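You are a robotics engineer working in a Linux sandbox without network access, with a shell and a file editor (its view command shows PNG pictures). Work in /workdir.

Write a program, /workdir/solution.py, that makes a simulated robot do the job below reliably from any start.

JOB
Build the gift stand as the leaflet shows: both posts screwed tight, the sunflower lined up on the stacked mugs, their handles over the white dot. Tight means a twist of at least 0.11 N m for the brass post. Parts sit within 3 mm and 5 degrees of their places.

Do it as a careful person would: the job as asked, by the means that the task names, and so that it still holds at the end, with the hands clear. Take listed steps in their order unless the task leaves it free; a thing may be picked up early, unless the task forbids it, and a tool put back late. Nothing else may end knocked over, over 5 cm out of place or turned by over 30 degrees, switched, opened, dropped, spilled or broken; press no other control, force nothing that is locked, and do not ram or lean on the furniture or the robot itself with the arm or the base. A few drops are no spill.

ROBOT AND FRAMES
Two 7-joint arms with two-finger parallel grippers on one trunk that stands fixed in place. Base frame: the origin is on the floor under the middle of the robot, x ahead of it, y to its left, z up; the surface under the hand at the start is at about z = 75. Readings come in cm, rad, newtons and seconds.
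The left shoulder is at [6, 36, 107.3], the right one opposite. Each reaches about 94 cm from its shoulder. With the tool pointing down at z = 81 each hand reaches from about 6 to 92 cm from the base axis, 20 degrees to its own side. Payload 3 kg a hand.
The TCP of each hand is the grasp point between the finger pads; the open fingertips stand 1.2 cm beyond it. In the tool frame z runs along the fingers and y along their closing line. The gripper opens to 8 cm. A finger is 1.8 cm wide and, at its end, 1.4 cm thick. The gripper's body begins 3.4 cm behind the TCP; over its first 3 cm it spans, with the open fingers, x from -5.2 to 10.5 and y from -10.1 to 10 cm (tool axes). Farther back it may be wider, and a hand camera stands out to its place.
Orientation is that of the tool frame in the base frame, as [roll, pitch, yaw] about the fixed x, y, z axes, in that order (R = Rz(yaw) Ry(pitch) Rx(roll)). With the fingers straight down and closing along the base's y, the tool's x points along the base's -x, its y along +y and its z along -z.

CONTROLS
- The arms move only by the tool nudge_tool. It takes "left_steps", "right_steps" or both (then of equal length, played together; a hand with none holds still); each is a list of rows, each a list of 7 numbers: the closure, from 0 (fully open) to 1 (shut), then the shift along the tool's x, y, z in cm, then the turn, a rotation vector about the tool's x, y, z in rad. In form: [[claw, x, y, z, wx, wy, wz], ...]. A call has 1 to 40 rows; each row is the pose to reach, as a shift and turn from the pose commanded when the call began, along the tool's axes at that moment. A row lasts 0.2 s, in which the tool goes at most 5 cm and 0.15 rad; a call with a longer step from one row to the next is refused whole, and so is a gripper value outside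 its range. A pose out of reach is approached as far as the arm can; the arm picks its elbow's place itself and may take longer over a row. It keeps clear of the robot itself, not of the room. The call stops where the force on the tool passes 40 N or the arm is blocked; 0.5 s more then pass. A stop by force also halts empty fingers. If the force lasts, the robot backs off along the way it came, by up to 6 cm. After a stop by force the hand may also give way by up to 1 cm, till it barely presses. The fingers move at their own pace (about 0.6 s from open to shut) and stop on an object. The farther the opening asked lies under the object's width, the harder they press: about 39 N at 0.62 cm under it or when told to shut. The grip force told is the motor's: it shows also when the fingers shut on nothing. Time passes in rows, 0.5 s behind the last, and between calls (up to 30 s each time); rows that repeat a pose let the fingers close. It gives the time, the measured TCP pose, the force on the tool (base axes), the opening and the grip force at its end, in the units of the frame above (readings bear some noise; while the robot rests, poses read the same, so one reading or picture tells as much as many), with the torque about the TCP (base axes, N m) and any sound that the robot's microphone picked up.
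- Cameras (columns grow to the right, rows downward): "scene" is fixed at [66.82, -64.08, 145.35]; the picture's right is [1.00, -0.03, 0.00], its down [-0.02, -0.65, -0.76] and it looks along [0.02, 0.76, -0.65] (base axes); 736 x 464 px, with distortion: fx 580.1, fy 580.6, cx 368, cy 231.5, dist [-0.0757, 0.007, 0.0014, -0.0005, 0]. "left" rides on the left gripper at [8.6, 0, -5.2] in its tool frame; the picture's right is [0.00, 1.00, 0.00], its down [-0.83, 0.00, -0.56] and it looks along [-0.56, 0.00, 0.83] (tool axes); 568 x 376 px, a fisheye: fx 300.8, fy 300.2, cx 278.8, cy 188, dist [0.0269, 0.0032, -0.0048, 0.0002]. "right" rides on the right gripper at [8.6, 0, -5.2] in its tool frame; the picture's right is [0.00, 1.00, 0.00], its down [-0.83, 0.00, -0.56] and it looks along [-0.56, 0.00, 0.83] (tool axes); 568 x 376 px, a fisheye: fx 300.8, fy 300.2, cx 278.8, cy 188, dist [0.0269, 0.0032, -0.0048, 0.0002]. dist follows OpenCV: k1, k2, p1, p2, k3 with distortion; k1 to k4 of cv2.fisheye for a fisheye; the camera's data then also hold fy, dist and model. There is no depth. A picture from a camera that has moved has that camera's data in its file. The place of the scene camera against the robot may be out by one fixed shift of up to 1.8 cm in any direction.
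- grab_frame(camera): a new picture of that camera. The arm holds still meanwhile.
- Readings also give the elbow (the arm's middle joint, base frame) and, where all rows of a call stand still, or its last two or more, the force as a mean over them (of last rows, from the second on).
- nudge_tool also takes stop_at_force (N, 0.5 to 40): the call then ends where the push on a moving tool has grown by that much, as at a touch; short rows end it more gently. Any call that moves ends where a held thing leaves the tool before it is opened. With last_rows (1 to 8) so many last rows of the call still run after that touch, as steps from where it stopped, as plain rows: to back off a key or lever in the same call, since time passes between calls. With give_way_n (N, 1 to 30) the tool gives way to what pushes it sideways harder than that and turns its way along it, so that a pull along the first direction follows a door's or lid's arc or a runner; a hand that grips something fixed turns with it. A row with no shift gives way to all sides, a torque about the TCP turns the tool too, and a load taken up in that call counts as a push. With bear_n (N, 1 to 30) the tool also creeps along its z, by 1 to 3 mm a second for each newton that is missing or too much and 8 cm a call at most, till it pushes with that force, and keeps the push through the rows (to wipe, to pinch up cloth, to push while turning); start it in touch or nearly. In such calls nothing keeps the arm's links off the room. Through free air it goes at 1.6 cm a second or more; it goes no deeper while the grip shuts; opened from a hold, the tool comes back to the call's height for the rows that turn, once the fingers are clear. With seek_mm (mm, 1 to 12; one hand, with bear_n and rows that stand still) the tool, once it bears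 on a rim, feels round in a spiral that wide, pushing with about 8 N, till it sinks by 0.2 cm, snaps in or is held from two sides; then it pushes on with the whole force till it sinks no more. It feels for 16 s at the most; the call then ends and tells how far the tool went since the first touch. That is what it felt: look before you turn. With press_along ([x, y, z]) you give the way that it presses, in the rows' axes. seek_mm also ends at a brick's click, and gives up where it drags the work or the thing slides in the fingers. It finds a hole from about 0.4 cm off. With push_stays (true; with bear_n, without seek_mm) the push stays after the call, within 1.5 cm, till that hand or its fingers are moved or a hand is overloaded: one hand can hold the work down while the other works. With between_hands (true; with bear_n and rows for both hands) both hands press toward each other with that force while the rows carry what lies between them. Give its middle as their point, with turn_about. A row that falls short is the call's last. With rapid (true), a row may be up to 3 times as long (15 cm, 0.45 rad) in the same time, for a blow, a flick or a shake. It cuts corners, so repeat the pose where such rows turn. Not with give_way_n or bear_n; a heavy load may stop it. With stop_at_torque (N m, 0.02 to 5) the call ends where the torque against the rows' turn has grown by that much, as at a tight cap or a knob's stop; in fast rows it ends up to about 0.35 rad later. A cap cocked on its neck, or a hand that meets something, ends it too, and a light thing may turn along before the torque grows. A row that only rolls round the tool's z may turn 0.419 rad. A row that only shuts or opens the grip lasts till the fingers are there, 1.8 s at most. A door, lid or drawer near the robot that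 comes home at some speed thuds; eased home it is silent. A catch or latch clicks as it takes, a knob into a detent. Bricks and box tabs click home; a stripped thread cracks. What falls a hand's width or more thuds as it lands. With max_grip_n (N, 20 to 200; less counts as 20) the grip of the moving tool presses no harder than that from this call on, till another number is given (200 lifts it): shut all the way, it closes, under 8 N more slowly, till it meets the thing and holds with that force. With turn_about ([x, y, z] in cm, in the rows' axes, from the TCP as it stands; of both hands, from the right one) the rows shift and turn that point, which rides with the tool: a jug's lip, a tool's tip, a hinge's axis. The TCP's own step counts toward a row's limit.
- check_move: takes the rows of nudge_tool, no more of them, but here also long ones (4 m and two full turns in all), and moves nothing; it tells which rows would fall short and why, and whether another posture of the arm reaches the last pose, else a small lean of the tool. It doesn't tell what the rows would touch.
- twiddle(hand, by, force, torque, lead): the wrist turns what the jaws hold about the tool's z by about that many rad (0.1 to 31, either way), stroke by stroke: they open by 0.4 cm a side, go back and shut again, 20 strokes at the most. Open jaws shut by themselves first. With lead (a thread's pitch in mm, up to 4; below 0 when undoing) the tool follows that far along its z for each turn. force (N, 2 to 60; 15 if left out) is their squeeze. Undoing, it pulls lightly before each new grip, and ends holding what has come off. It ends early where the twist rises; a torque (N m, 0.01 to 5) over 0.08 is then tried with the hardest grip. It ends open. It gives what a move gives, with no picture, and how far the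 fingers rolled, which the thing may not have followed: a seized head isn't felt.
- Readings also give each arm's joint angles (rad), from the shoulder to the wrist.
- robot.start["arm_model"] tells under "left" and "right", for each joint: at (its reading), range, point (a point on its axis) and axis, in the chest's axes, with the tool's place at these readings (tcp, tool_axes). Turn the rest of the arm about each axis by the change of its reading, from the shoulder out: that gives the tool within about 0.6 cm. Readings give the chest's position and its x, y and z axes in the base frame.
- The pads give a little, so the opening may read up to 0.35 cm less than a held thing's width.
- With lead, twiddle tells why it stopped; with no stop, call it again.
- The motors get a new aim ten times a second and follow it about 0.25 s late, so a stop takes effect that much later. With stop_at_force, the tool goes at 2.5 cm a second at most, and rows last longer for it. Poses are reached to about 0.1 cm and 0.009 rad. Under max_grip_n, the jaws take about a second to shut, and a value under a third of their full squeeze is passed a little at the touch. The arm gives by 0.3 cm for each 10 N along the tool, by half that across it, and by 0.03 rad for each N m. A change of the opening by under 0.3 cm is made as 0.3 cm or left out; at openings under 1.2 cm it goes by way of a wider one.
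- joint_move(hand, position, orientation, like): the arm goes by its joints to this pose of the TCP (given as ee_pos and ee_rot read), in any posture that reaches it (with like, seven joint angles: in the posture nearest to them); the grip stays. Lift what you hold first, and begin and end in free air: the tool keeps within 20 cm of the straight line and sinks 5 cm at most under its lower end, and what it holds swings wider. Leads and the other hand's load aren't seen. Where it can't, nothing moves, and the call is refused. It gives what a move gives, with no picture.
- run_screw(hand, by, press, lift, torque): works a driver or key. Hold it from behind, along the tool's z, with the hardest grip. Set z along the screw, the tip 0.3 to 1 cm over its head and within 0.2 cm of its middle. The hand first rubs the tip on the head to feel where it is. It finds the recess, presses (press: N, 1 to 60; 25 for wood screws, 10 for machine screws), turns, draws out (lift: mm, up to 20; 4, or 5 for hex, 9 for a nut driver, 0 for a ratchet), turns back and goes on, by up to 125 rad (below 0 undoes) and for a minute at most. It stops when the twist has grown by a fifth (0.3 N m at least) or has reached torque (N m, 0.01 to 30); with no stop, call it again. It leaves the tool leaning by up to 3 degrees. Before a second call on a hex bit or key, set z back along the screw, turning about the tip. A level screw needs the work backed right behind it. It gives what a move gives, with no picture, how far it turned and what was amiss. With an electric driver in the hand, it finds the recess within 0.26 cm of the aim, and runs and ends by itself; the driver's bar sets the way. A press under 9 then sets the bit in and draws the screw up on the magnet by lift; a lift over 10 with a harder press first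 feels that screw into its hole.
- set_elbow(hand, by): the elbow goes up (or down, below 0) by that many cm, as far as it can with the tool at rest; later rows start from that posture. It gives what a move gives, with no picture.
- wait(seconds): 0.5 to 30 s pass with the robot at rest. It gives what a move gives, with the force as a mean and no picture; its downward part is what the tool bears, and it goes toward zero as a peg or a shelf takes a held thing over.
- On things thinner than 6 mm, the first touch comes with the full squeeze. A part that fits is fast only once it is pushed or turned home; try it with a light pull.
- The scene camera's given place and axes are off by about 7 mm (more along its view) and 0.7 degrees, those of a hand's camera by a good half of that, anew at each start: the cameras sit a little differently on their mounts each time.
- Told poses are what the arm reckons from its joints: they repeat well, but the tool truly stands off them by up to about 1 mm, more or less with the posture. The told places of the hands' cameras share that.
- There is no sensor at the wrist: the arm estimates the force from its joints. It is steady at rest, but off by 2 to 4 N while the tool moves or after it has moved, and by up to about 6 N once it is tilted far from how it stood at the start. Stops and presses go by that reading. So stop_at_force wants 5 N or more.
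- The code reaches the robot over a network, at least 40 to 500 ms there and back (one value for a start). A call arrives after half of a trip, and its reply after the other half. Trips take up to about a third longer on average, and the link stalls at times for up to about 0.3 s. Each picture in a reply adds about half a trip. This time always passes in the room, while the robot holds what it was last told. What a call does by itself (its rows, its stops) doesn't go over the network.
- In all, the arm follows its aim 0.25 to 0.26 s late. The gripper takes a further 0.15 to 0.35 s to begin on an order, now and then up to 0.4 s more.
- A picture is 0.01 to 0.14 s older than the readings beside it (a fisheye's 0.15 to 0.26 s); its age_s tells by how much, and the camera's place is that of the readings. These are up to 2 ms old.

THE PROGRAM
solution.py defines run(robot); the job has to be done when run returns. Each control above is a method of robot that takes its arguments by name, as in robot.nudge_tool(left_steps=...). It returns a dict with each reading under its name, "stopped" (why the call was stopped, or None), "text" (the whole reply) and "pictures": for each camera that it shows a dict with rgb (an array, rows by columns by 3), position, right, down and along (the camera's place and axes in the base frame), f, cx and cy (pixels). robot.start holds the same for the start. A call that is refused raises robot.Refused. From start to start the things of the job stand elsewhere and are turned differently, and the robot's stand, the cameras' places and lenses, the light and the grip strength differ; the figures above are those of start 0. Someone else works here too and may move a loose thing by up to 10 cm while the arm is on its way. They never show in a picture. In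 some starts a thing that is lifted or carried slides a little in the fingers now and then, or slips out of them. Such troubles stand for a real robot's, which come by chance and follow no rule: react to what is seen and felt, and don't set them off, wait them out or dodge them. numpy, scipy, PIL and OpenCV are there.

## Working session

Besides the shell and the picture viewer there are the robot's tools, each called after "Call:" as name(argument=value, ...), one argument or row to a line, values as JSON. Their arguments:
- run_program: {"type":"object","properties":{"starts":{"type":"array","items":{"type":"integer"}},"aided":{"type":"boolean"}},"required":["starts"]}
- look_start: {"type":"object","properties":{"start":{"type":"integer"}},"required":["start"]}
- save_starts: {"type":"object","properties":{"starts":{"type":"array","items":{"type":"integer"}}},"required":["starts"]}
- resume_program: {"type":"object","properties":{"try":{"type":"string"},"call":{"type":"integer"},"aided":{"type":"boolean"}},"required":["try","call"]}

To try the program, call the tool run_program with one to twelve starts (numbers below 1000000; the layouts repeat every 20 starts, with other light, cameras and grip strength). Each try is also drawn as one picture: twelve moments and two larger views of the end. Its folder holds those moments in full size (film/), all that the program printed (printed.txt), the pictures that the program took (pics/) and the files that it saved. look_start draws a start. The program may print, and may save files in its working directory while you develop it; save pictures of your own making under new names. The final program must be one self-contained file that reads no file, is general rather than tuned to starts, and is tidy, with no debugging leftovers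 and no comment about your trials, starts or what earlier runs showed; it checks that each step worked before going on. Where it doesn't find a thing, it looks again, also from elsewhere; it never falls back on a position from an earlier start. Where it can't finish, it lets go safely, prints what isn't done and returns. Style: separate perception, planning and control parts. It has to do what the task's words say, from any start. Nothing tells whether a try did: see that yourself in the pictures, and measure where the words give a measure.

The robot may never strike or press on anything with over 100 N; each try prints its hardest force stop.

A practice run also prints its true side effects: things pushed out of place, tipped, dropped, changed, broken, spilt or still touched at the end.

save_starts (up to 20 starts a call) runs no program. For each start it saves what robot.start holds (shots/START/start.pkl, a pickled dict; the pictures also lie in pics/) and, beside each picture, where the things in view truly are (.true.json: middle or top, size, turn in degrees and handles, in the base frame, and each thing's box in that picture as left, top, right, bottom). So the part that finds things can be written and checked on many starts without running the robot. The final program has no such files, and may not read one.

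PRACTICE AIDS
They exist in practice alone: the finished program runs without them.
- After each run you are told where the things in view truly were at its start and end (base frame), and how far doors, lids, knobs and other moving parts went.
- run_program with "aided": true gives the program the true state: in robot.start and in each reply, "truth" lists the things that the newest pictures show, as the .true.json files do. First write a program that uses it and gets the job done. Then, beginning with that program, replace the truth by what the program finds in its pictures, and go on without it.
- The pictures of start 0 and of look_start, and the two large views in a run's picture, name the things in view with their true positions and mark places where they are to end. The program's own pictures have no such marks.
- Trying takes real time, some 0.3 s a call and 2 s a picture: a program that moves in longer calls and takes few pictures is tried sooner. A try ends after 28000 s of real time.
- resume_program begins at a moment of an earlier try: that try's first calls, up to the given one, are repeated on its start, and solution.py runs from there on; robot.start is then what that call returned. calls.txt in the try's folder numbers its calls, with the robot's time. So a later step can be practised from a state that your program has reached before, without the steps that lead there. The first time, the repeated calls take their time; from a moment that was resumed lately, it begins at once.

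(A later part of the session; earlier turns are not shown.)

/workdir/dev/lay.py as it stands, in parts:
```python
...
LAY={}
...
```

```bash
cd /workdir && cat dev/mk.py dev/hooks.py dev/lg.sh dev/ed.py dev/dry.py dev/lib.py; cat /tmp/x.py; ls; nproc
```

```text
# mk.py [final] | [stop=name] [from=run:call] [extra=file]
import sys,glob,zlib,base64
A=dict(a.split('=') for a in sys.argv[1:] if '=' in a)
s=''.join(open(f).read() for f in sorted(glob.glob('/workdir/src/*.py')))
if 'final' not in sys.argv:
    st,call='',0
    if 'from' in A:
        r,call=A['from'].split(':'); call=int(call); st=base64.b64encode(zlib.compress(open(glob.glob('/workdir/runs/%s*'%r)[0]+'/s%04d.pkl'%call,'rb').read())).decode()
    s+='\nCALL0, STOP_AT, STATE = %d, %r, %r\n'%(call,A.get('stop'),st)+open('/workdir/dev/hooks.py').read()
    if 'extra' in A: s+=open(A['extra']).read()
compile(s,'solution.py','exec'); open('/workdir/solution.py','w').write(s)


# ---- dev hooks
import pickle, time, base64, traceback, zlib
np.set_printoptions(precision=2, suppress=True, linewidth=200)
def tw(f): return np.r_[f[:3, 3], rotvec_of(f) / DEG].round(2)
SHAPES = {k: v for k, v in list(globals().items()) if isinstance(v, Shape)}
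def sname(sh): return next((k for k, v in SHAPES.items() if v is sh), None) or [(s.low, s.high, s.round) for s in sh.solids]
def unname(n): return SHAPES[n] if isinstance(n, str) else Shape([Solid(*s) for s in n])
class Spy:
    def __init__(s, robot): s.robot, s.n, s.t, s.truth, s.log = robot, CALL0, 0, None, open('log.txt', 'w')
    def __getattr__(s, k):
        f = getattr(s.robot, k)
        if k in ('start', 'Refused'): return f
        def call(**kw):
            s.n += 1
            r = f(**kw); s.text = [l for l in r.get('text', '').split('\n') if not l.startswith(('left_', 'right_', 'chest', 'time')) or 'angles' in l]; s.t = r.get('time_s', s.t); s.truth = r.get('truth') or s.truth
            side = next((x for x in ('left', 'right') if x + '_steps' in kw), None)
            if k == 'check_move':
                if 'fall short' in r['text']: say('check:', r['text'][:300].replace('\n', ' '))
            elif side:
                rows = kw[side + '_steps']
                say('   ', side[0], len(rows), 'c%.2f' % rows[-1][0], {a: b for a, b in kw.items() if 'steps' not in a} or '', r[side + '_ee_pos'], 'F', r[side + '_force'], 'T', r[side + '_wrist_torque'], 'w', r[side + '_grip_width'], (r['stopped'] or '').replace('the force on the tool changed by as much as was asked; the commanded pose now lies on the row\'s line, as far along as the tool got', 'force'), *[l for l in r['text'].split('\n') if 'sound' in l or 'hear' in l])
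            return r
        return call
def say(*a):
    print('#%d %.0fs' % (SPY.n, SPY.t), *a, file=SPY.log, flush=True)
def state(job):
    return dict(things={n: (sname(t.shape), t.frame) for n, t in job.things.items()}, mount=job.mount.frame, riding=[n for n, t in job.things.items() if isinstance(t.carrier, Thing)],
                rest={k: v for k, v in vars(job).items() if k not in ('robot', 'mount', 'hands', 'things')},
                hands={a.side: dict(mount=h.mount.frame, aim=h.aim, tool=h.frame, width=h.width, opening=h.opening, load=h.load and (h.load.name, h.load.local)) for a, h in job.hands.items()})
def restore(job, S):
    job.things.update({n: Thing(n, unname(s), f) for n, (s, f) in S['things'].items()}); job.mount.frame = S['mount']; vars(job).update(S['rest'])
    for a, h in job.hands.items():
        d = S['hands'][a.side]; h.mount.frame, h.aim, h.opening = d['mount'], d['aim'], d['opening']
    for n in S.get('riding', []): job.things[n].ride(job.things['base'])
def truth_of(t):
    key = t.name.split()[0] + (' st' if 'mug' in t.name else '')
    c = [x for x in SPY.truth or [] if key.replace('bar', 'bamboo bar').replace('post', 'brass post') in x['name']]
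    if not c: return ''
    x = min(c, key=lambda x: np.linalg.norm(np.array(x['centre']) - t.centre))
    return 'TRUE %s yaw %s tilt %s z %s' % (x['centre'], x['yaw'], x.get('tilt'), x.get('foot_top_z'))
def hook(owner, name, before=None, after=None):
    f = owner[name] if isinstance(owner, dict) else getattr(owner, name)
    def g(*a, **k):
        x = before(*a, **k) if before else None
        r = f(*a, **k)
        if after: after(r, x, *a, **k)
        return r
    owner.__setitem__(name, g) if isinstance(owner, dict) else setattr(owner, name, g)
def desc(a):
    R = a.tool[:3, :3]; f = R[:, 2]; up = R[:, 0] @ (unit(f * [1, 1, 0]) if np.hypot(*f[:2]) > .05 else X) > 0
    return '%s az%.0f p%.0f%s w%.1f s%.1f' % (a.arm.side[0], np.arctan2(*(f if np.hypot(*f[:2]) > .05 else R[:, 0])[1::-1]) / DEG, np.arccos(min(1, -f[2])) / DEG, 'U' if up else 'D', a.grasp.width, a.score)
def save_view(v, _, job, hand=None):
    pickle.dump(dict(pic=v.picture, cam=hand.arm.side if hand else 'scene', state=state(job), truth=SPY.truth), open('v%04d.pkl' % SPY.n, 'wb'))
def checkpoint(job, *a, **k):
    pickle.dump(state(job), open('s%04d.pkl' % SPY.n, 'wb')); say('STEP', a[:1], 'cpu %.0f' % time.process_time())
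    if STOP_AT and any(STOP_AT in n for n in a[0]): raise SystemError('dev stop')
hook(Job, 'look', None, save_view)
hook(Job, 'advance', checkpoint)
hook(Job, 'approach', lambda j, p, a: say('approach', p.name, desc(a)))
hook(Job, 'put', lambda j, h, a, *r: (say('put', h.load.name, desc(a), tw(a.frame)), j.things[h.load.name])[1], lambda r, p, j, h, a, *_: say('placed', p.name, 'off', tw(inverse(a.frame) @ p.frame), truth_of(p)))
hook(globals(), 'track_resting', lambda v, p, *a: p.frame, lambda r, f, v, p, *a: say('resting', p.name, '%.2f' % r, tw(p.frame), 'moved', tw(inverse(f) @ p.frame), truth_of(p)))
hook(globals(), 'track_held', lambda v, p: p.frame, lambda r, f, v, p: say('held', p.name, '%.2f' % r, tw(p.frame), 'moved', tw(inverse(f) @ p.frame), truth_of(p)))
hook(globals(), 'track_stand', None, lambda r, _, v, b: say('stand %.2f' % r, tw(b.frame), truth_of(b)))
hook(Hand, 'play', None, lambda r, _, h, p, *a, **k: r or h.stopped or say('SHORT', np.round(gap(p[-1], h.frame), 2), SPY.text))
hook(Hand, 'twist', None, lambda r, _, h, n: say('   tw', n, '%.2f' % r, 'yaw %.4f' % rotvec_of(h.frame @ inverse(h.aim))[2]))
hook(Mishap, '__init__', lambda e, m, **k: (say('MISHAP', m), print('#%d' % SPY.n, 'MISHAP', m)))
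_survey, _run = Job.survey, run
def survey(job):
    if STATE: return restore(job, pickle.loads(zlib.decompress(base64.b64decode(STATE))))
    _survey(job)
    for n, t in job.things.items(): say(n, tw(t.frame))
    say('mounts', tw(job.mount.frame), *[tw(h.mount.frame) for h in job.hands.values()])
Job.survey = survey
def run(robot):
    global SPY
    SPY = Spy(robot)
    try: _run(SPY)
    except Exception as e: print(repr(e) if isinstance(e, (Mishap, SystemError)) else traceback.format_exc()[-700:])
    print('calls', SPY.n, 'time', SPY.t, 'cpu %.0f' % time.process_time())
#!/bin/bash
# lg.sh run : log without plain moves
cat /workdir/runs/$1*/log.txt | grep -v 's     [lr] ' | cut -c1-${2:-210}
def sub(f,a,b):
    f='/workdir/src/'+f.replace('.py','')+'.py' if '/' not in f else f
    s=open(f).read(); assert s.count(a)==1,(f,a[:60],s.count(a)); open(f,'w').write(s.replace(a,b))
def span(f,a,z,b):
    """replace from the start of a up to (not including) z; z=None: to the end"""
    f='/workdir/src/'+f.replace('.py','')+'.py' if '/' not in f else f
    s=open(f).read(); assert s.count(a)==1,(f,a[:60],s.count(a)); i=s.index(a); j=len(s) if z is None else s.index(z,i+1)
    open(f,'w').write(s[:i]+b+s[j:])
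from lib import *
from lay import LAY
def world(st):
    T=LAY[st]; g=lambda k:[t for t in T if k in t['name']]; s=g('brass')[0]['centre'][1]+17; W={}
    def add(n,sh,f): W[n]=Thing(n,sh,f)
    add('base',BASE,upright((81.9,3.5+s,77))); add('rest',BAR_REST,upright((71.75,3.5+s,75)))
    for (n,(sh,pn,ps,pl)),p in zip(RACKS.items(),((85.2,-17),(69.85,-17),(63.2,-4.03))):
        add(n,sh,upright((p[0],p[1]+s,75)))
        for i,q in enumerate(pl): add('%s %d'%(pn,i+1),ps,W[n].frame@pose(q))
    for n in MUG_HUES:
        t=g(n.split()[0]+' st')[0]; add(n,MUG,upright(np.r_[t['centre'][:2],75]-.85*heading(t['yaw']*DEG),t['yaw']*DEG))
    t=g('bamboo')[0]; add('bar',BAR,upright(np.r_[t['centre'][:2],t['foot_top_z'][0]],(t['yaw']+90)*DEG))
    return W
def desc(a):
    R=a.tool[:3,:3]; f=R[:,2]; up=R[:,0]@(unit(f*[1,1,0]) if np.hypot(*f[:2])>.05 else X)>0
    return '%s az%.0f p%.0f%s %.1f'%(a.arm.side[0],np.arctan2(*(f if np.hypot(*f[:2])>.05 else R[:,0])[1::-1])/DEG,np.arccos(-f[2])/DEG,'U' if up else 'D',a.score)
if __name__=='__main__':
  for st in map(int,sys.argv[1:]):
    W=world(st); B=W['base'].frame; t0=time.time(); out=[]
    area=cv2.convexHull(np.concatenate([t.surface() for t in W.values()])[:,:2].astype(np.float32))[:,0]
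    room=lambda n,*more:Room(75,[t for k,t in W.items() if k!=n]+list(more))
    def group(names,goals,lift,tilts=(0,),extra=(),only_stage=False):
        names=list(names); goals=list(goals)
        while names:
            sh=W[names[0]]
            P={n:Site(room(n),W[n],True) for n in names}
            G=[Site(room(names[0] if len(names)==1 else None,*extra),sh.at(g),False,lift,np.array(tilts)*DEG) for g in goals]
            best=[max(((tr.score,n,i,tr) for n in names for tr in itertools.islice(transfers(P[n],G[i]),1)),default=(-9,names[0],i,None),key=lambda x:x[0]) for i in range(len(goals))]
            sc,n,i,tr=min(best,key=lambda x:x[0])
            if only_stage:
                later=next(transfers(Site(room(n,*extra),W[n],True),G[i]),None)
                if later and later.score>1.2: return
                sc=-9
            if sc<1.3 and sh.shape in (MUG,BAR):
                so=max(itertools.islice(stopovers(P[n],G[i],area),4),default=None,key=lambda t:t.score)
                if so and so.score>sc+.3:
                    W[n].frame=so.put.frame; out.append('%s STAGE[%s > %s @%s]'%(n,desc(so.pick),desc(so.put),tw(W[n].frame)[[0,1,5]].round()))
                    if only_stage: return
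                    continue
            if sc<-8: out.append('%s FAIL(%d,%d)'%(n,len(P[n].leading(5)),len(G[i].leading(5))))
            else: out.append('%s[%s > %s]'%(n,desc(tr.pick),desc(tr.put)))
            if only_stage: return
            W[n].frame=goals.pop(i); names.remove(n)
    group(['post 1','post 2'],[B@pose((*p,0)) for p in STUDS],2)
    for k,n in enumerate(MUG_HUES): group([n],[B@upright((*RECESS,-.5+4.5*k),-np.pi/2)],1.5)
    CG=[B@pose((*p,-1.2)) for p in SLOTS]; BG=[B@pose((3.6,0,19.1))]
    group(['bar'],BG,2.5,(0,-3,-6),[Thing('c',COASTER,g) for g in CG],True)
    group(['coaster %d'%i for i in (1,2,3,4)],CG,2)
    group(['bar'],BG,2.5,(0,-3,-6))
    group(['spoon %d'%i for i in (1,2,3,4)],[B@pose((3.6,y,20.3-7.3)) for y in SPOON_HOLES],8.2)
    print(st,round(time.time()-t0),'; '.join(out).replace(' mug','').replace('coaster ','c').replace('spoon ','s'))
import glob as _g, pickle, sys, time
for _f in sorted(_g.glob('/workdir/src/*.py')): exec(compile(open(_f).read(), _f, 'exec'))
np.set_printoptions(precision=2, suppress=True, linewidth=180)
def load(run, n): return pickle.load(open(_g.glob('/workdir/runs/%s*' % run)[0] + f'/{n}.pkl', 'rb'))
def bgr(im, g=0.75): return (255 * np.clip(im[:, :, ::-1], 0, 1) ** g).astype(np.uint8).copy()
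def overlay(view, things, sc=3, crop=True, pad=15, size=None):
    trs = [trace(view, t) for t in things]
    px = np.concatenate([t.pixels for t in trs] + [view.project(t.surface()) for t in things if crop == 'all'])
    h, w = view.image.shape[:2]; x0, y0, x1, y1 = 0, 0, w, h
    if crop and len(px):
        x0, y0 = np.clip(px.min(0) - pad, 0, [w - 2, h - 2]).astype(int); x1, y1 = np.clip(px.max(0) + pad, [x0 + 1, y0 + 1], [w, h]).astype(int)
    if size: sc = min(size[0] / (x1 - x0), size[1] / (y1 - y0))
    im = cv2.resize(bgr(view.image[y0:y1, x0:x1]), None, fx=sc, fy=sc, interpolation=cv2.INTER_CUBIC)
    for t in trs:
        if not len(t.points): continue
        m, c = nearest_edges(view, t, 2)
        for p, mi, ci in zip(t.pixels, m, c):
            q = ((p - [x0, y0] + 0.5) * sc - 0.5)
            cv2.circle(im, tuple((q * 16).astype(int).tolist()), 18, (0, 255, 0) if ci > 0.3 and abs(mi) < 0.9 else (0, 0, 255), -1, cv2.LINE_AA, 4)
    if size: im = np.pad(im, ((0, max(0, size[1] - im.shape[0])), (0, max(0, size[0] - im.shape[1])), (0, 0)))[:size[1], :size[0]]
    return im
def grid(view, o, a, b, ar, br, s=50, g=0.75, step=1):
    o, a, b = map(lambda x: np.array(x, float), (o, a, b))
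    P = o + (ar[0] + np.arange(int((ar[1] - ar[0]) * s)) / s)[None, :, None] * a + (br[1] - np.arange(int((br[1] - br[0]) * s)) / s)[:, None, None] * b
    im = bgr(cv2.remap(view.image, view.project(P).astype(np.float32), None, cv2.INTER_CUBIC), g)
    for u in range(int(np.ceil(ar[0])), int(ar[1]) + 1, step):
        x = int(round((u - ar[0]) * s)); cv2.putText(im, str(u), (x + 2, 12), 0, 0.4, (0, 255, 255), 1)
        for v in range(int(np.ceil(br[0])), int(br[1]) + 1, step): cv2.drawMarker(im, (x, int(round((br[1] - v) * s))), (0, 0, 255), 0, 5, 1)
    for v in range(int(np.ceil(br[0])), int(br[1]) + 1, step): cv2.putText(im, str(v), (2, int((br[1] - v) * s) - 2), 0, 0.4, (0, 255, 255), 1)
    return im
def hst(ims):
    h = max(i.shape[0] for i in ims); return np.hstack([np.pad(i, ((0, h - i.shape[0]), (0, 4), (0, 0))) for i in ims])
def vst(ims):
    w = max(i.shape[1] for i in ims); return np.vstack([np.pad(i, ((0, 4), (0, w - i.shape[1]), (0, 0))) for i in ims])
def sheet(ims, cols, name='a'): cv2.imwrite(f'/workdir/v/{name}.png', vst([hst(ims[i:i + cols]) for i in range(0, len(ims), cols)]))
def tw(f): return np.r_[f[:3, 3], rotvec_of(f) / DEG]

def _run(robot):
    k = int(round(robot.start['left_ee_pos'][0] * 100))
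    if abs(k - 5992) < 3:
        STEPS[:] = STEPS[0:6]
        def screw(job, post): job.things['base']
        Job.screw = screw
    else: STEPS[:] = [STEPS[0], *STEPS[6:]]
    job = Job(robot); job.survey(); job.build()
    for hand in job.hands.values(): job.park(hand, job.room())
dev
pics
py
runs
shots
solution.py
src
start0
v
2
```

View /workdir/start0/pics/000_scene.png

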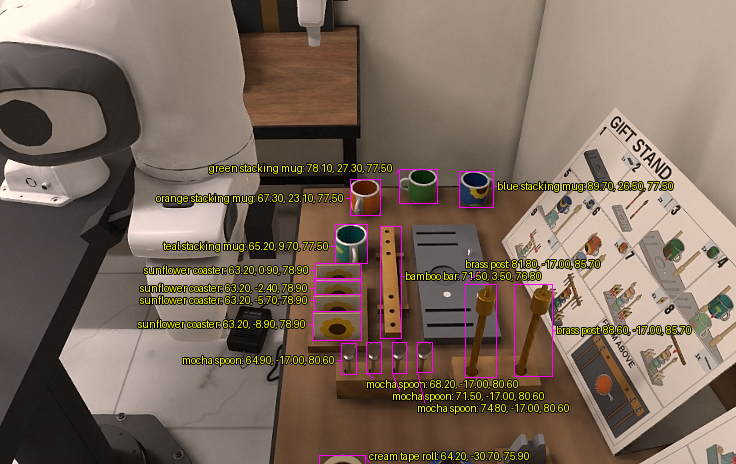

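```bash
cd /workdir && ls runs | tr '\n' ' '; dev/lg.sh 022_start2 150 | head -150
```

```text
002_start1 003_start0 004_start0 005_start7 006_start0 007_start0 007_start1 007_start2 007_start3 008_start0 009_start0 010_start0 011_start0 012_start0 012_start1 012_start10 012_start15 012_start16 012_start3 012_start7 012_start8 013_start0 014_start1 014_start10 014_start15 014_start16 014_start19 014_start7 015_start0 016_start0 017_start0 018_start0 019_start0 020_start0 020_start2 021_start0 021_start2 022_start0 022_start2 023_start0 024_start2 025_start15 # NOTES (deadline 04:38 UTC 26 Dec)
#41 67s base [81.91  3.43 76.91 -0.07  0.01  0.05]
#41 67s post rack [ 85.2  -17.06  74.92   0.     0.     0.05]
#41 67s post 1 [ 81.85 -17.06  75.31  -0.    -0.26   0.42]
#41 67s post 2 [ 88.64 -17.06  75.31  -0.06  -0.27  -0.59]
#41 67s spoon rack [ 69.92 -17.09  74.92   0.     0.     0.04]
#41 67s spoon 1 [ 64.8  -16.91  75.32   1.56   1.49   0.84]
#41 67s spoon 2 [ 68.1  -16.88  75.33   1.79   1.47  -0.68]
#41 67s spoon 3 [ 71.39 -16.85  75.33   1.95   1.56   2.81]
#41 67s spoon 4 [ 74.61 -16.86  75.33   1.81   2.16   4.39]
#41 67s coaster rack [63.22 -4.07 74.93  0.    0.    0.02]
#41 67s coaster 1 [63.24 -9.01 75.34  0.11 -0.27  0.24]
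#41 67s coaster 2 [63.24 -5.68 75.34  0.58 -0.33 -0.03]
#41 67s coaster 3 [63.23 -2.43 75.34 -0.09 -0.12  0.01]
#41 67s coaster 4 [63.2   0.87 75.34 -0.12 -0.16  0.07]
#41 67s orange mug [ 62.12  21.48  74.9    0.     0.   -31.8 ]
#41 67s teal mug [ 65.28   9.76  74.91  -0.    -0.   -95.47]
#41 67s green mug [  75.52   26.28   74.9    -0.     -0.   -100.59]
#41 67s blue mug [ 90.32  21.86  74.91  -0.    -0.   -91.92]
#41 67s bar [71.52  3.43 76.12  0.    0.    0.05]
#41 67s rest [71.52  3.43 76.12  0.    0.    0.05]
#41 67s leaflet [98.97  3.61 74.92 -1.07 24.98  4.81]
#41 67s mounts [-0.36 -0.3   0.56 -0.28 -1.01  0.41] [ 0.14 -0.33  0.3  -0.06  0.14 -0.1 ] [-0.31  0.27  0.14 -0.47 -0.39 -0.2 ]
#41 67s STEP (['post 1', 'post 2'],) cpu 184
#41 67s approach post 1 r az75 p45U w2.1 s2.1
#47 110s resting post 1 0.57 [ 81.82 -17.08  75.31  -0.19  -0.39  70.47] moved [-0.03  0.02  0.   -0.11 -0.1  -4.95] TRUE [81.8, -17.0, 85.7] yaw -90.
#51 118s put post 1 r az15 p45U w2.1 s1.8 [85.51  8.44 76.91 -0.07  0.02 15.05]
#57 138s stand 0.96 [81.89  3.38 76.92  0.    0.   -0.02] TRUE [81.9, 3.5, 76.6] yaw -90.0 tilt 0 z [75.0, 78.2]
#57 138s held post 1 0.76 [85.47  8.51 79.12  0.01  0.29 14.95] moved [ 0.02 -0.07  0.01 -0.18  0.19 -0.  ] TRUE [85.5, 8.6, 89.5] yaw -146.0 tilt 0 z
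#64 150s stand 0.99 [81.93  3.41 76.95  0.    0.   -0.05] TRUE [81.9, 3.5, 76.6] yaw -90.0 tilt 0 z [75.0, 78.2]
#64 150s placed post 1 off [ 0.03 -0.03  0.45 -0.14 -0.3   1.28] TRUE [85.5, 8.5, 87.7] yaw -146.0 tilt 0 z [77.4, 98.0]
#64 150s approach post 1 l az31 p25D w2.1 s2.3
#71 168s resting post 1 0.88 [85.62  8.49 77.36  0.01 -0.55 30.74] moved [ 0.1   0.03  0.    0.13 -0.31 -0.6 ] TRUE [85.5, 8.5, 87.7] yaw -146.0 tilt 
#75 176s    tw 1 0.03 yaw -0.0038
#76 178s    tw 1 0.10 yaw 0.0052
#77 184s    tw 1 0.08 yaw 0.0002
#78 186s    tw 1 0.08 yaw 0.0002
#79 192s    tw 1 0.12 yaw 0.0011
#80 194s    tw 1 0.11 yaw 0.0002
#81 200s    tw 1 0.13 yaw -0.0018
#82 202s    tw 1 0.06 yaw -0.0016
#83 208s    tw 1 -0.10 yaw 0.0012
#84 210s    tw 1 -0.06 yaw 0.0012
#85 216s    tw 1 -0.03 yaw -0.0049
#86 218s    tw 1 -0.04 yaw 0.0041
#87 225s    tw 1 -0.03 yaw 0.0004
#88 227s    tw 1 -0.04 yaw 0.0004
#89 234s    tw 1 -0.10 yaw 0.0002
#90 235s    tw 1 -0.08 yaw 0.0002
#91 242s    tw 1 0.02 yaw 0.0012
#92 243s    tw 1 0.02 yaw 0.0012
#93 250s    tw 1 -0.11 yaw 0.0012
#94 251s    tw 1 -0.07 yaw 0.0012
#95 259s    tw 1 -0.06 yaw -0.0008
#96 261s    tw 1 -0.09 yaw -0.0018
#97 268s    tw 1 0.02 yaw -0.0018
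#98 269s    tw 1 -0.05 yaw -0.0008
#99 276s    tw 1 0.09 yaw 0.0012
#100 277s    tw 1 0.05 yaw 0.0004
#101 284s    tw 1 -0.08 yaw -0.0018
#102 285s    tw 1 -0.09 yaw -0.0009
#103 292s    tw 1 0.01 yaw 0.0052
#104 293s    tw 1 0.03 yaw 0.0052
#105 300s    tw 1 0.09 yaw 0.0061
#106 301s    tw 1 -0.05 yaw 0.0024
#107 308s    tw 1 0.12 yaw 0.0032
#108 309s    tw 1 0.02 yaw 0.0032
#109 316s    tw 1 0.03 yaw 0.0061
#110 317s    tw 1 -0.22 yaw 0.0024
#114 328s    tw 4 0.01 yaw 0.0021
#118 333s    tw 4 -0.04 yaw 0.0012
#119 340s    tw 1 -0.01 yaw 0.0044
#120 341s    tw 1 -0.02 yaw 0.0044
#121 348s    tw 1 -0.04 yaw -0.0008
#122 349s    tw 1 -0.19 yaw -0.0008
#123 356s    tw 1 0.06 yaw 0.0032
#124 358s    tw 1 -0.11 yaw 0.0032
#128 368s    tw 4 0.18 yaw 0.0051
#132 373s    tw 4 0.06 yaw 0.0052
#133 379s    tw 1 0.30 yaw 0.0001
#134 381s    tw 1 0.08 yaw 0.0001
#138 391s    tw 4 0.16 yaw 0.0021
#142 397s    tw 4 -0.02 yaw 0.0012
#146 407s    tw 4 0.24 yaw 0.0061
#150 412s    tw 4 0.03 yaw 0.0022
#155 418s stand 0.98 [82.5   3.26 76.95  0.    0.   -0.95] TRUE [82.5, 3.4, 76.6] yaw -91.0 tilt 0 z [75.0, 78.2]
#155 418s STEP (['post 2'],) cpu 194
#155 418s approach post 2 r az-16 p35U w2.1 s2.2
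#162 430s resting post 2 0.73 [ 88.67 -17.05  75.31  -0.03  -0.32 -15.59] moved [ 0.02  0.02 -0.   -0.   -0.05 -0.  ] TRUE [88.6, -17.0, 85.7] yaw -90
#166 439s put post 2 r az-1 p35U w2.1 s2.2 [86.02 -1.8  76.95  0.    0.   -0.95]
#171 444s stand 0.98 [82.5   3.32 76.91  0.    0.   -0.95] TRUE [82.5, 3.4, 76.6] yaw -91.0 tilt 0 z [75.0, 78.2]
#171 444s held post 2 0.77 [86.   -1.84 79.18 -0.22  0.25 -0.82] moved [-0.09 -0.07  0.02 -0.19  0.34 -0.  ] TRUE [86.0, -1.7, 89.6] yaw -75.0 tilt 0 
#178 457s stand 0.99 [82.5   3.3  76.89  0.    0.   -1.02] TRUE [82.5, 3.4, 76.6] yaw -91.0 tilt 0 z [75.0, 78.2]
#178 457s placed post 2 off [-0.    0.04  0.42 -0.21 -0.09  0.09] TRUE [86.0, -1.6, 87.7] yaw -75.0 tilt 0 z [77.4, 98.0]
#178 457s approach post 2 r az59 p35D w2.1 s2.3
#183 466s resting post 2 0.91 [85.97 -2.   77.37 -0.29  0.15 59.12] moved [-0.23 -0.09  0.    0.02  0.13 -0.02] TRUE [86.0, -1.6, 87.7] yaw -75.0 tilt
#187 473s    tw 1 -0.04 yaw 0.0031
#188 476s    tw 1 -0.14 yaw 0.0016
#189 481s    tw 1 -0.12 yaw -0.0029
#190 483s    tw 1 -0.11 yaw -0.0075
#191 488s    tw 1 0.00 yaw -0.0045
#192 490s    tw 1 -0.09 yaw -0.0095
#193 495s    tw 1 -0.06 yaw 0.0008
#194 497s    tw 1 -0.05 yaw -0.0032
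#195 502s    tw 1 -0.03 yaw -0.0032
#196 504s    tw 1 -0.08 yaw -0.0062
#197 510s    tw 1 0.03 yaw -0.0031
#198 512s    tw 1 -0.03 yaw -0.0081
#199 517s    tw 1 -0.12 yaw -0.0018
#200 519s    tw 1 -0.14 yaw -0.0045
#201 524s    tw 1 -0.04 yaw -0.0012
#202 526s    tw 1 -0.05 yaw -0.0062
#203 531s    tw 1 -0.23 yaw -0.0053
#204 533s    tw 1 -0.23 yaw -0.0104
#205 538s    tw 1 0.03 yaw -0.0012
#206 540s    tw 1 -0.05 yaw -0.0045
#207 545s    tw 1 -0.01 yaw -0.0032
#208 548s    tw 1 -0.11 yaw -0.0068
#209 553s    tw 1 -0.05 yaw 0.0038
#210 555s    tw 1 -0.16 yaw 0.0058
#211 560s    tw 1 -0.14 yaw 0.0016
#212 562s    tw 1 -0.12 yaw 0.0009
#213 567s    tw 1 -0.04 yaw -0.0024
#214 569s    tw 1 0.01 yaw -0.0071
#215 575s    tw 1 0.04 yaw 0.0005
#216 577s    tw 1 0.07 yaw -0.0019
#217 582s    tw 1 -0.08 yaw -0.0038
#218 584s    tw 1 0.01 yaw -0.0081
#219 589s    tw 1 -0.01 yaw -0.0001
#220 591s    tw 1 -0.05 yaw -0.0032
#221 596s    tw 1 0.00 yaw -0.0012
#222 598s    tw 1 -0.04 yaw -0.0005
#223 603s    tw 1 -0.13 yaw -0.0025
#224 605s    tw 1 -0.08 yaw -0.0068
#225 610s    tw 1 -0.05 yaw -0.0041
#226 612s    tw 1 -0.11 yaw -0.0101
#227 618s    tw 1 -0.13 yaw 0.0002
#228 619s    tw 1 -0.05 yaw -0.0008
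#229 624s    tw 1 0.03 yaw -0.0051
#230 625s    tw 1 -0.02 yaw -0.0011
#231 630s    tw 1 0.00 yaw 0.0005
#232 632s    tw 1 -0.07 yaw -0.0011
#233 637s    tw 1 0.13 yaw 0.0039
#234 638s    tw 1 -0.04 yaw 0.0028
#238 647s    tw 4 0.26 yaw 0.0048
#242 652s    tw 4 -0.06 yaw 0.0058
#246 661s    tw 4 0.04 yaw 0.0039
#250 665s    tw 4 -0.12 yaw -0.0041
#255 671s stand 0.12 [82.83  3.43 76.88  0.    0.   -2.22] TRUE [82.8, 3.4, 76.6] yaw -92.0 tilt 0 z [75.0, 78.2]
#255 671s STEP (['bar'],) cpu 199
#255 671s approach bar l az-90 p40U w2.4 s1.7
```

```bash
cd /workdir && cat dev/top.py | head -40; cat dev/lay.py; ./py - <<'E'
from lay import LAY
for st in range(20):
    T=LAY[st]; b=[t for t in T if 'bamboo' in t['name']][0]
    names=sorted({t['name'] for t in T if not any(k in t['name'] for k in ('mug','brass','spoon','coaster','bamboo'))})
    print(st,b['centre'],b['yaw'],names)
E
```

```text
# top.py layouts... : plan views
from dry import *
def plan(W,extra=(),s=9):
    im=np.full((72*s,50*s,3),255,np.uint8); P=lambda p:np.int32(np.c_[(p[:,0]-52)*s,(40-p[:,1])*s])
    for t in list(W.values())+list(extra):
        for so in t.shape.solids: cv2.polylines(im,[cv2.convexHull(P(apply(t.frame,so.corners())))],True,(0,0,255) if t in extra else (255,0,0) if t.name=='bar' else (0,0,0),1,cv2.LINE_AA)
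        if 'mug' in t.name: cv2.putText(im,t.name[0],tuple(P(t.position[None])[0].tolist()),0,.5,(0,128,0))
    for x in range(60,101,10): cv2.putText(im,str(x),((x-52)*s-8,12),0,.4,(0,0,200))
    for y in range(-30,40,10): cv2.putText(im,str(y),(0,(40-y)*s+4),0,.4,(0,0,200))
    return im
if __name__=='__main__': sheet([plan(world(int(k))) for k in sys.argv[1:]],4)
import json,numpy as np,pickle
LAY={}
for s in range(20):
    T={}
    for c in ('scene','left','right'):
        d=json.load(open(f'/workdir/shots/{s}/pics/000_{c}.true.json'))
        for t in (d if isinstance(d,list) else d.get('things',d)): T[(t['name'],tuple(t['centre']))]=t
    LAY[s]=list(T.values())
if __name__=='__main__':
    for s,T in LAY.items():
        g=lambda k:[t for t in T if k in t['name']]
        print(s,[t['centre'][1] for t in g('brass')][:1],*['%s(%.0f,%.0f,%d)'%(k[0],g(k)[0]['centre'][0],g(k)[0]['centre'][1],g(k)[0]['yaw']) if g(k) else k[0]+'?' for k in ('green st','teal st','blue st','orange st','bamboo')],{t['foot_top_z'][0] for t in g('mug')})
0 [71.5, 3.5, 76.8] -90.0 ['cream tape roll']
1 [75.2, -7.4, 75.6] 179.0 ['cream tape roll']
2 [71.5, 3.5, 76.8] -90.0 ['tape spool']
3 [71.5, 3.5, 76.8] -90.0 ['cream tape roll']
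4 [71.5, 3.5, 76.8] -90.0 ['cream tape roll']
5 [71.5, 3.5, 76.8] -90.0 ['cream tape roll']
6 [71.5, 3.2, 76.8] -89.0 ['cream tape roll']
7 [71.5, 15.5, 76.8] -91.0 ['cream tape roll']
8 [71.1, 8.3, 76.8] -86.0 ['cream tape roll']
9 [71.5, 3.5, 76.8] -90.0 ['cream tape roll']
10 [77.5, -22.8, 75.6] -171.0 ['tape spool']
11 [71.6, 13.2, 76.8] -93.0 ['tape spool']
12 [71.7, 1.9, 76.8] -88.0 ['cream tape roll']
13 [71.5, 8.5, 76.8] -90.0 ['cream tape roll']
14 [71.5, 8.5, 76.8] -90.0 ['cream tape roll']
15 [70.1, -12.1, 75.6] 1.0 ['cream tape roll']
16 [77.9, -22.6, 75.6] 172.0 ['cream tape roll']
17 [71.5, 3.5, 76.8] -90.0 ['cream tape roll']
18 [71.7, 5.3, 76.8] -86.0 ['tape spool']
19 [71.0, 1.6, 76.8] -83.0 ['cream tape roll']
```

```bash
cd /workdir && ./py dev/top.py 1 15 10 16
```

```text
(no output)
```

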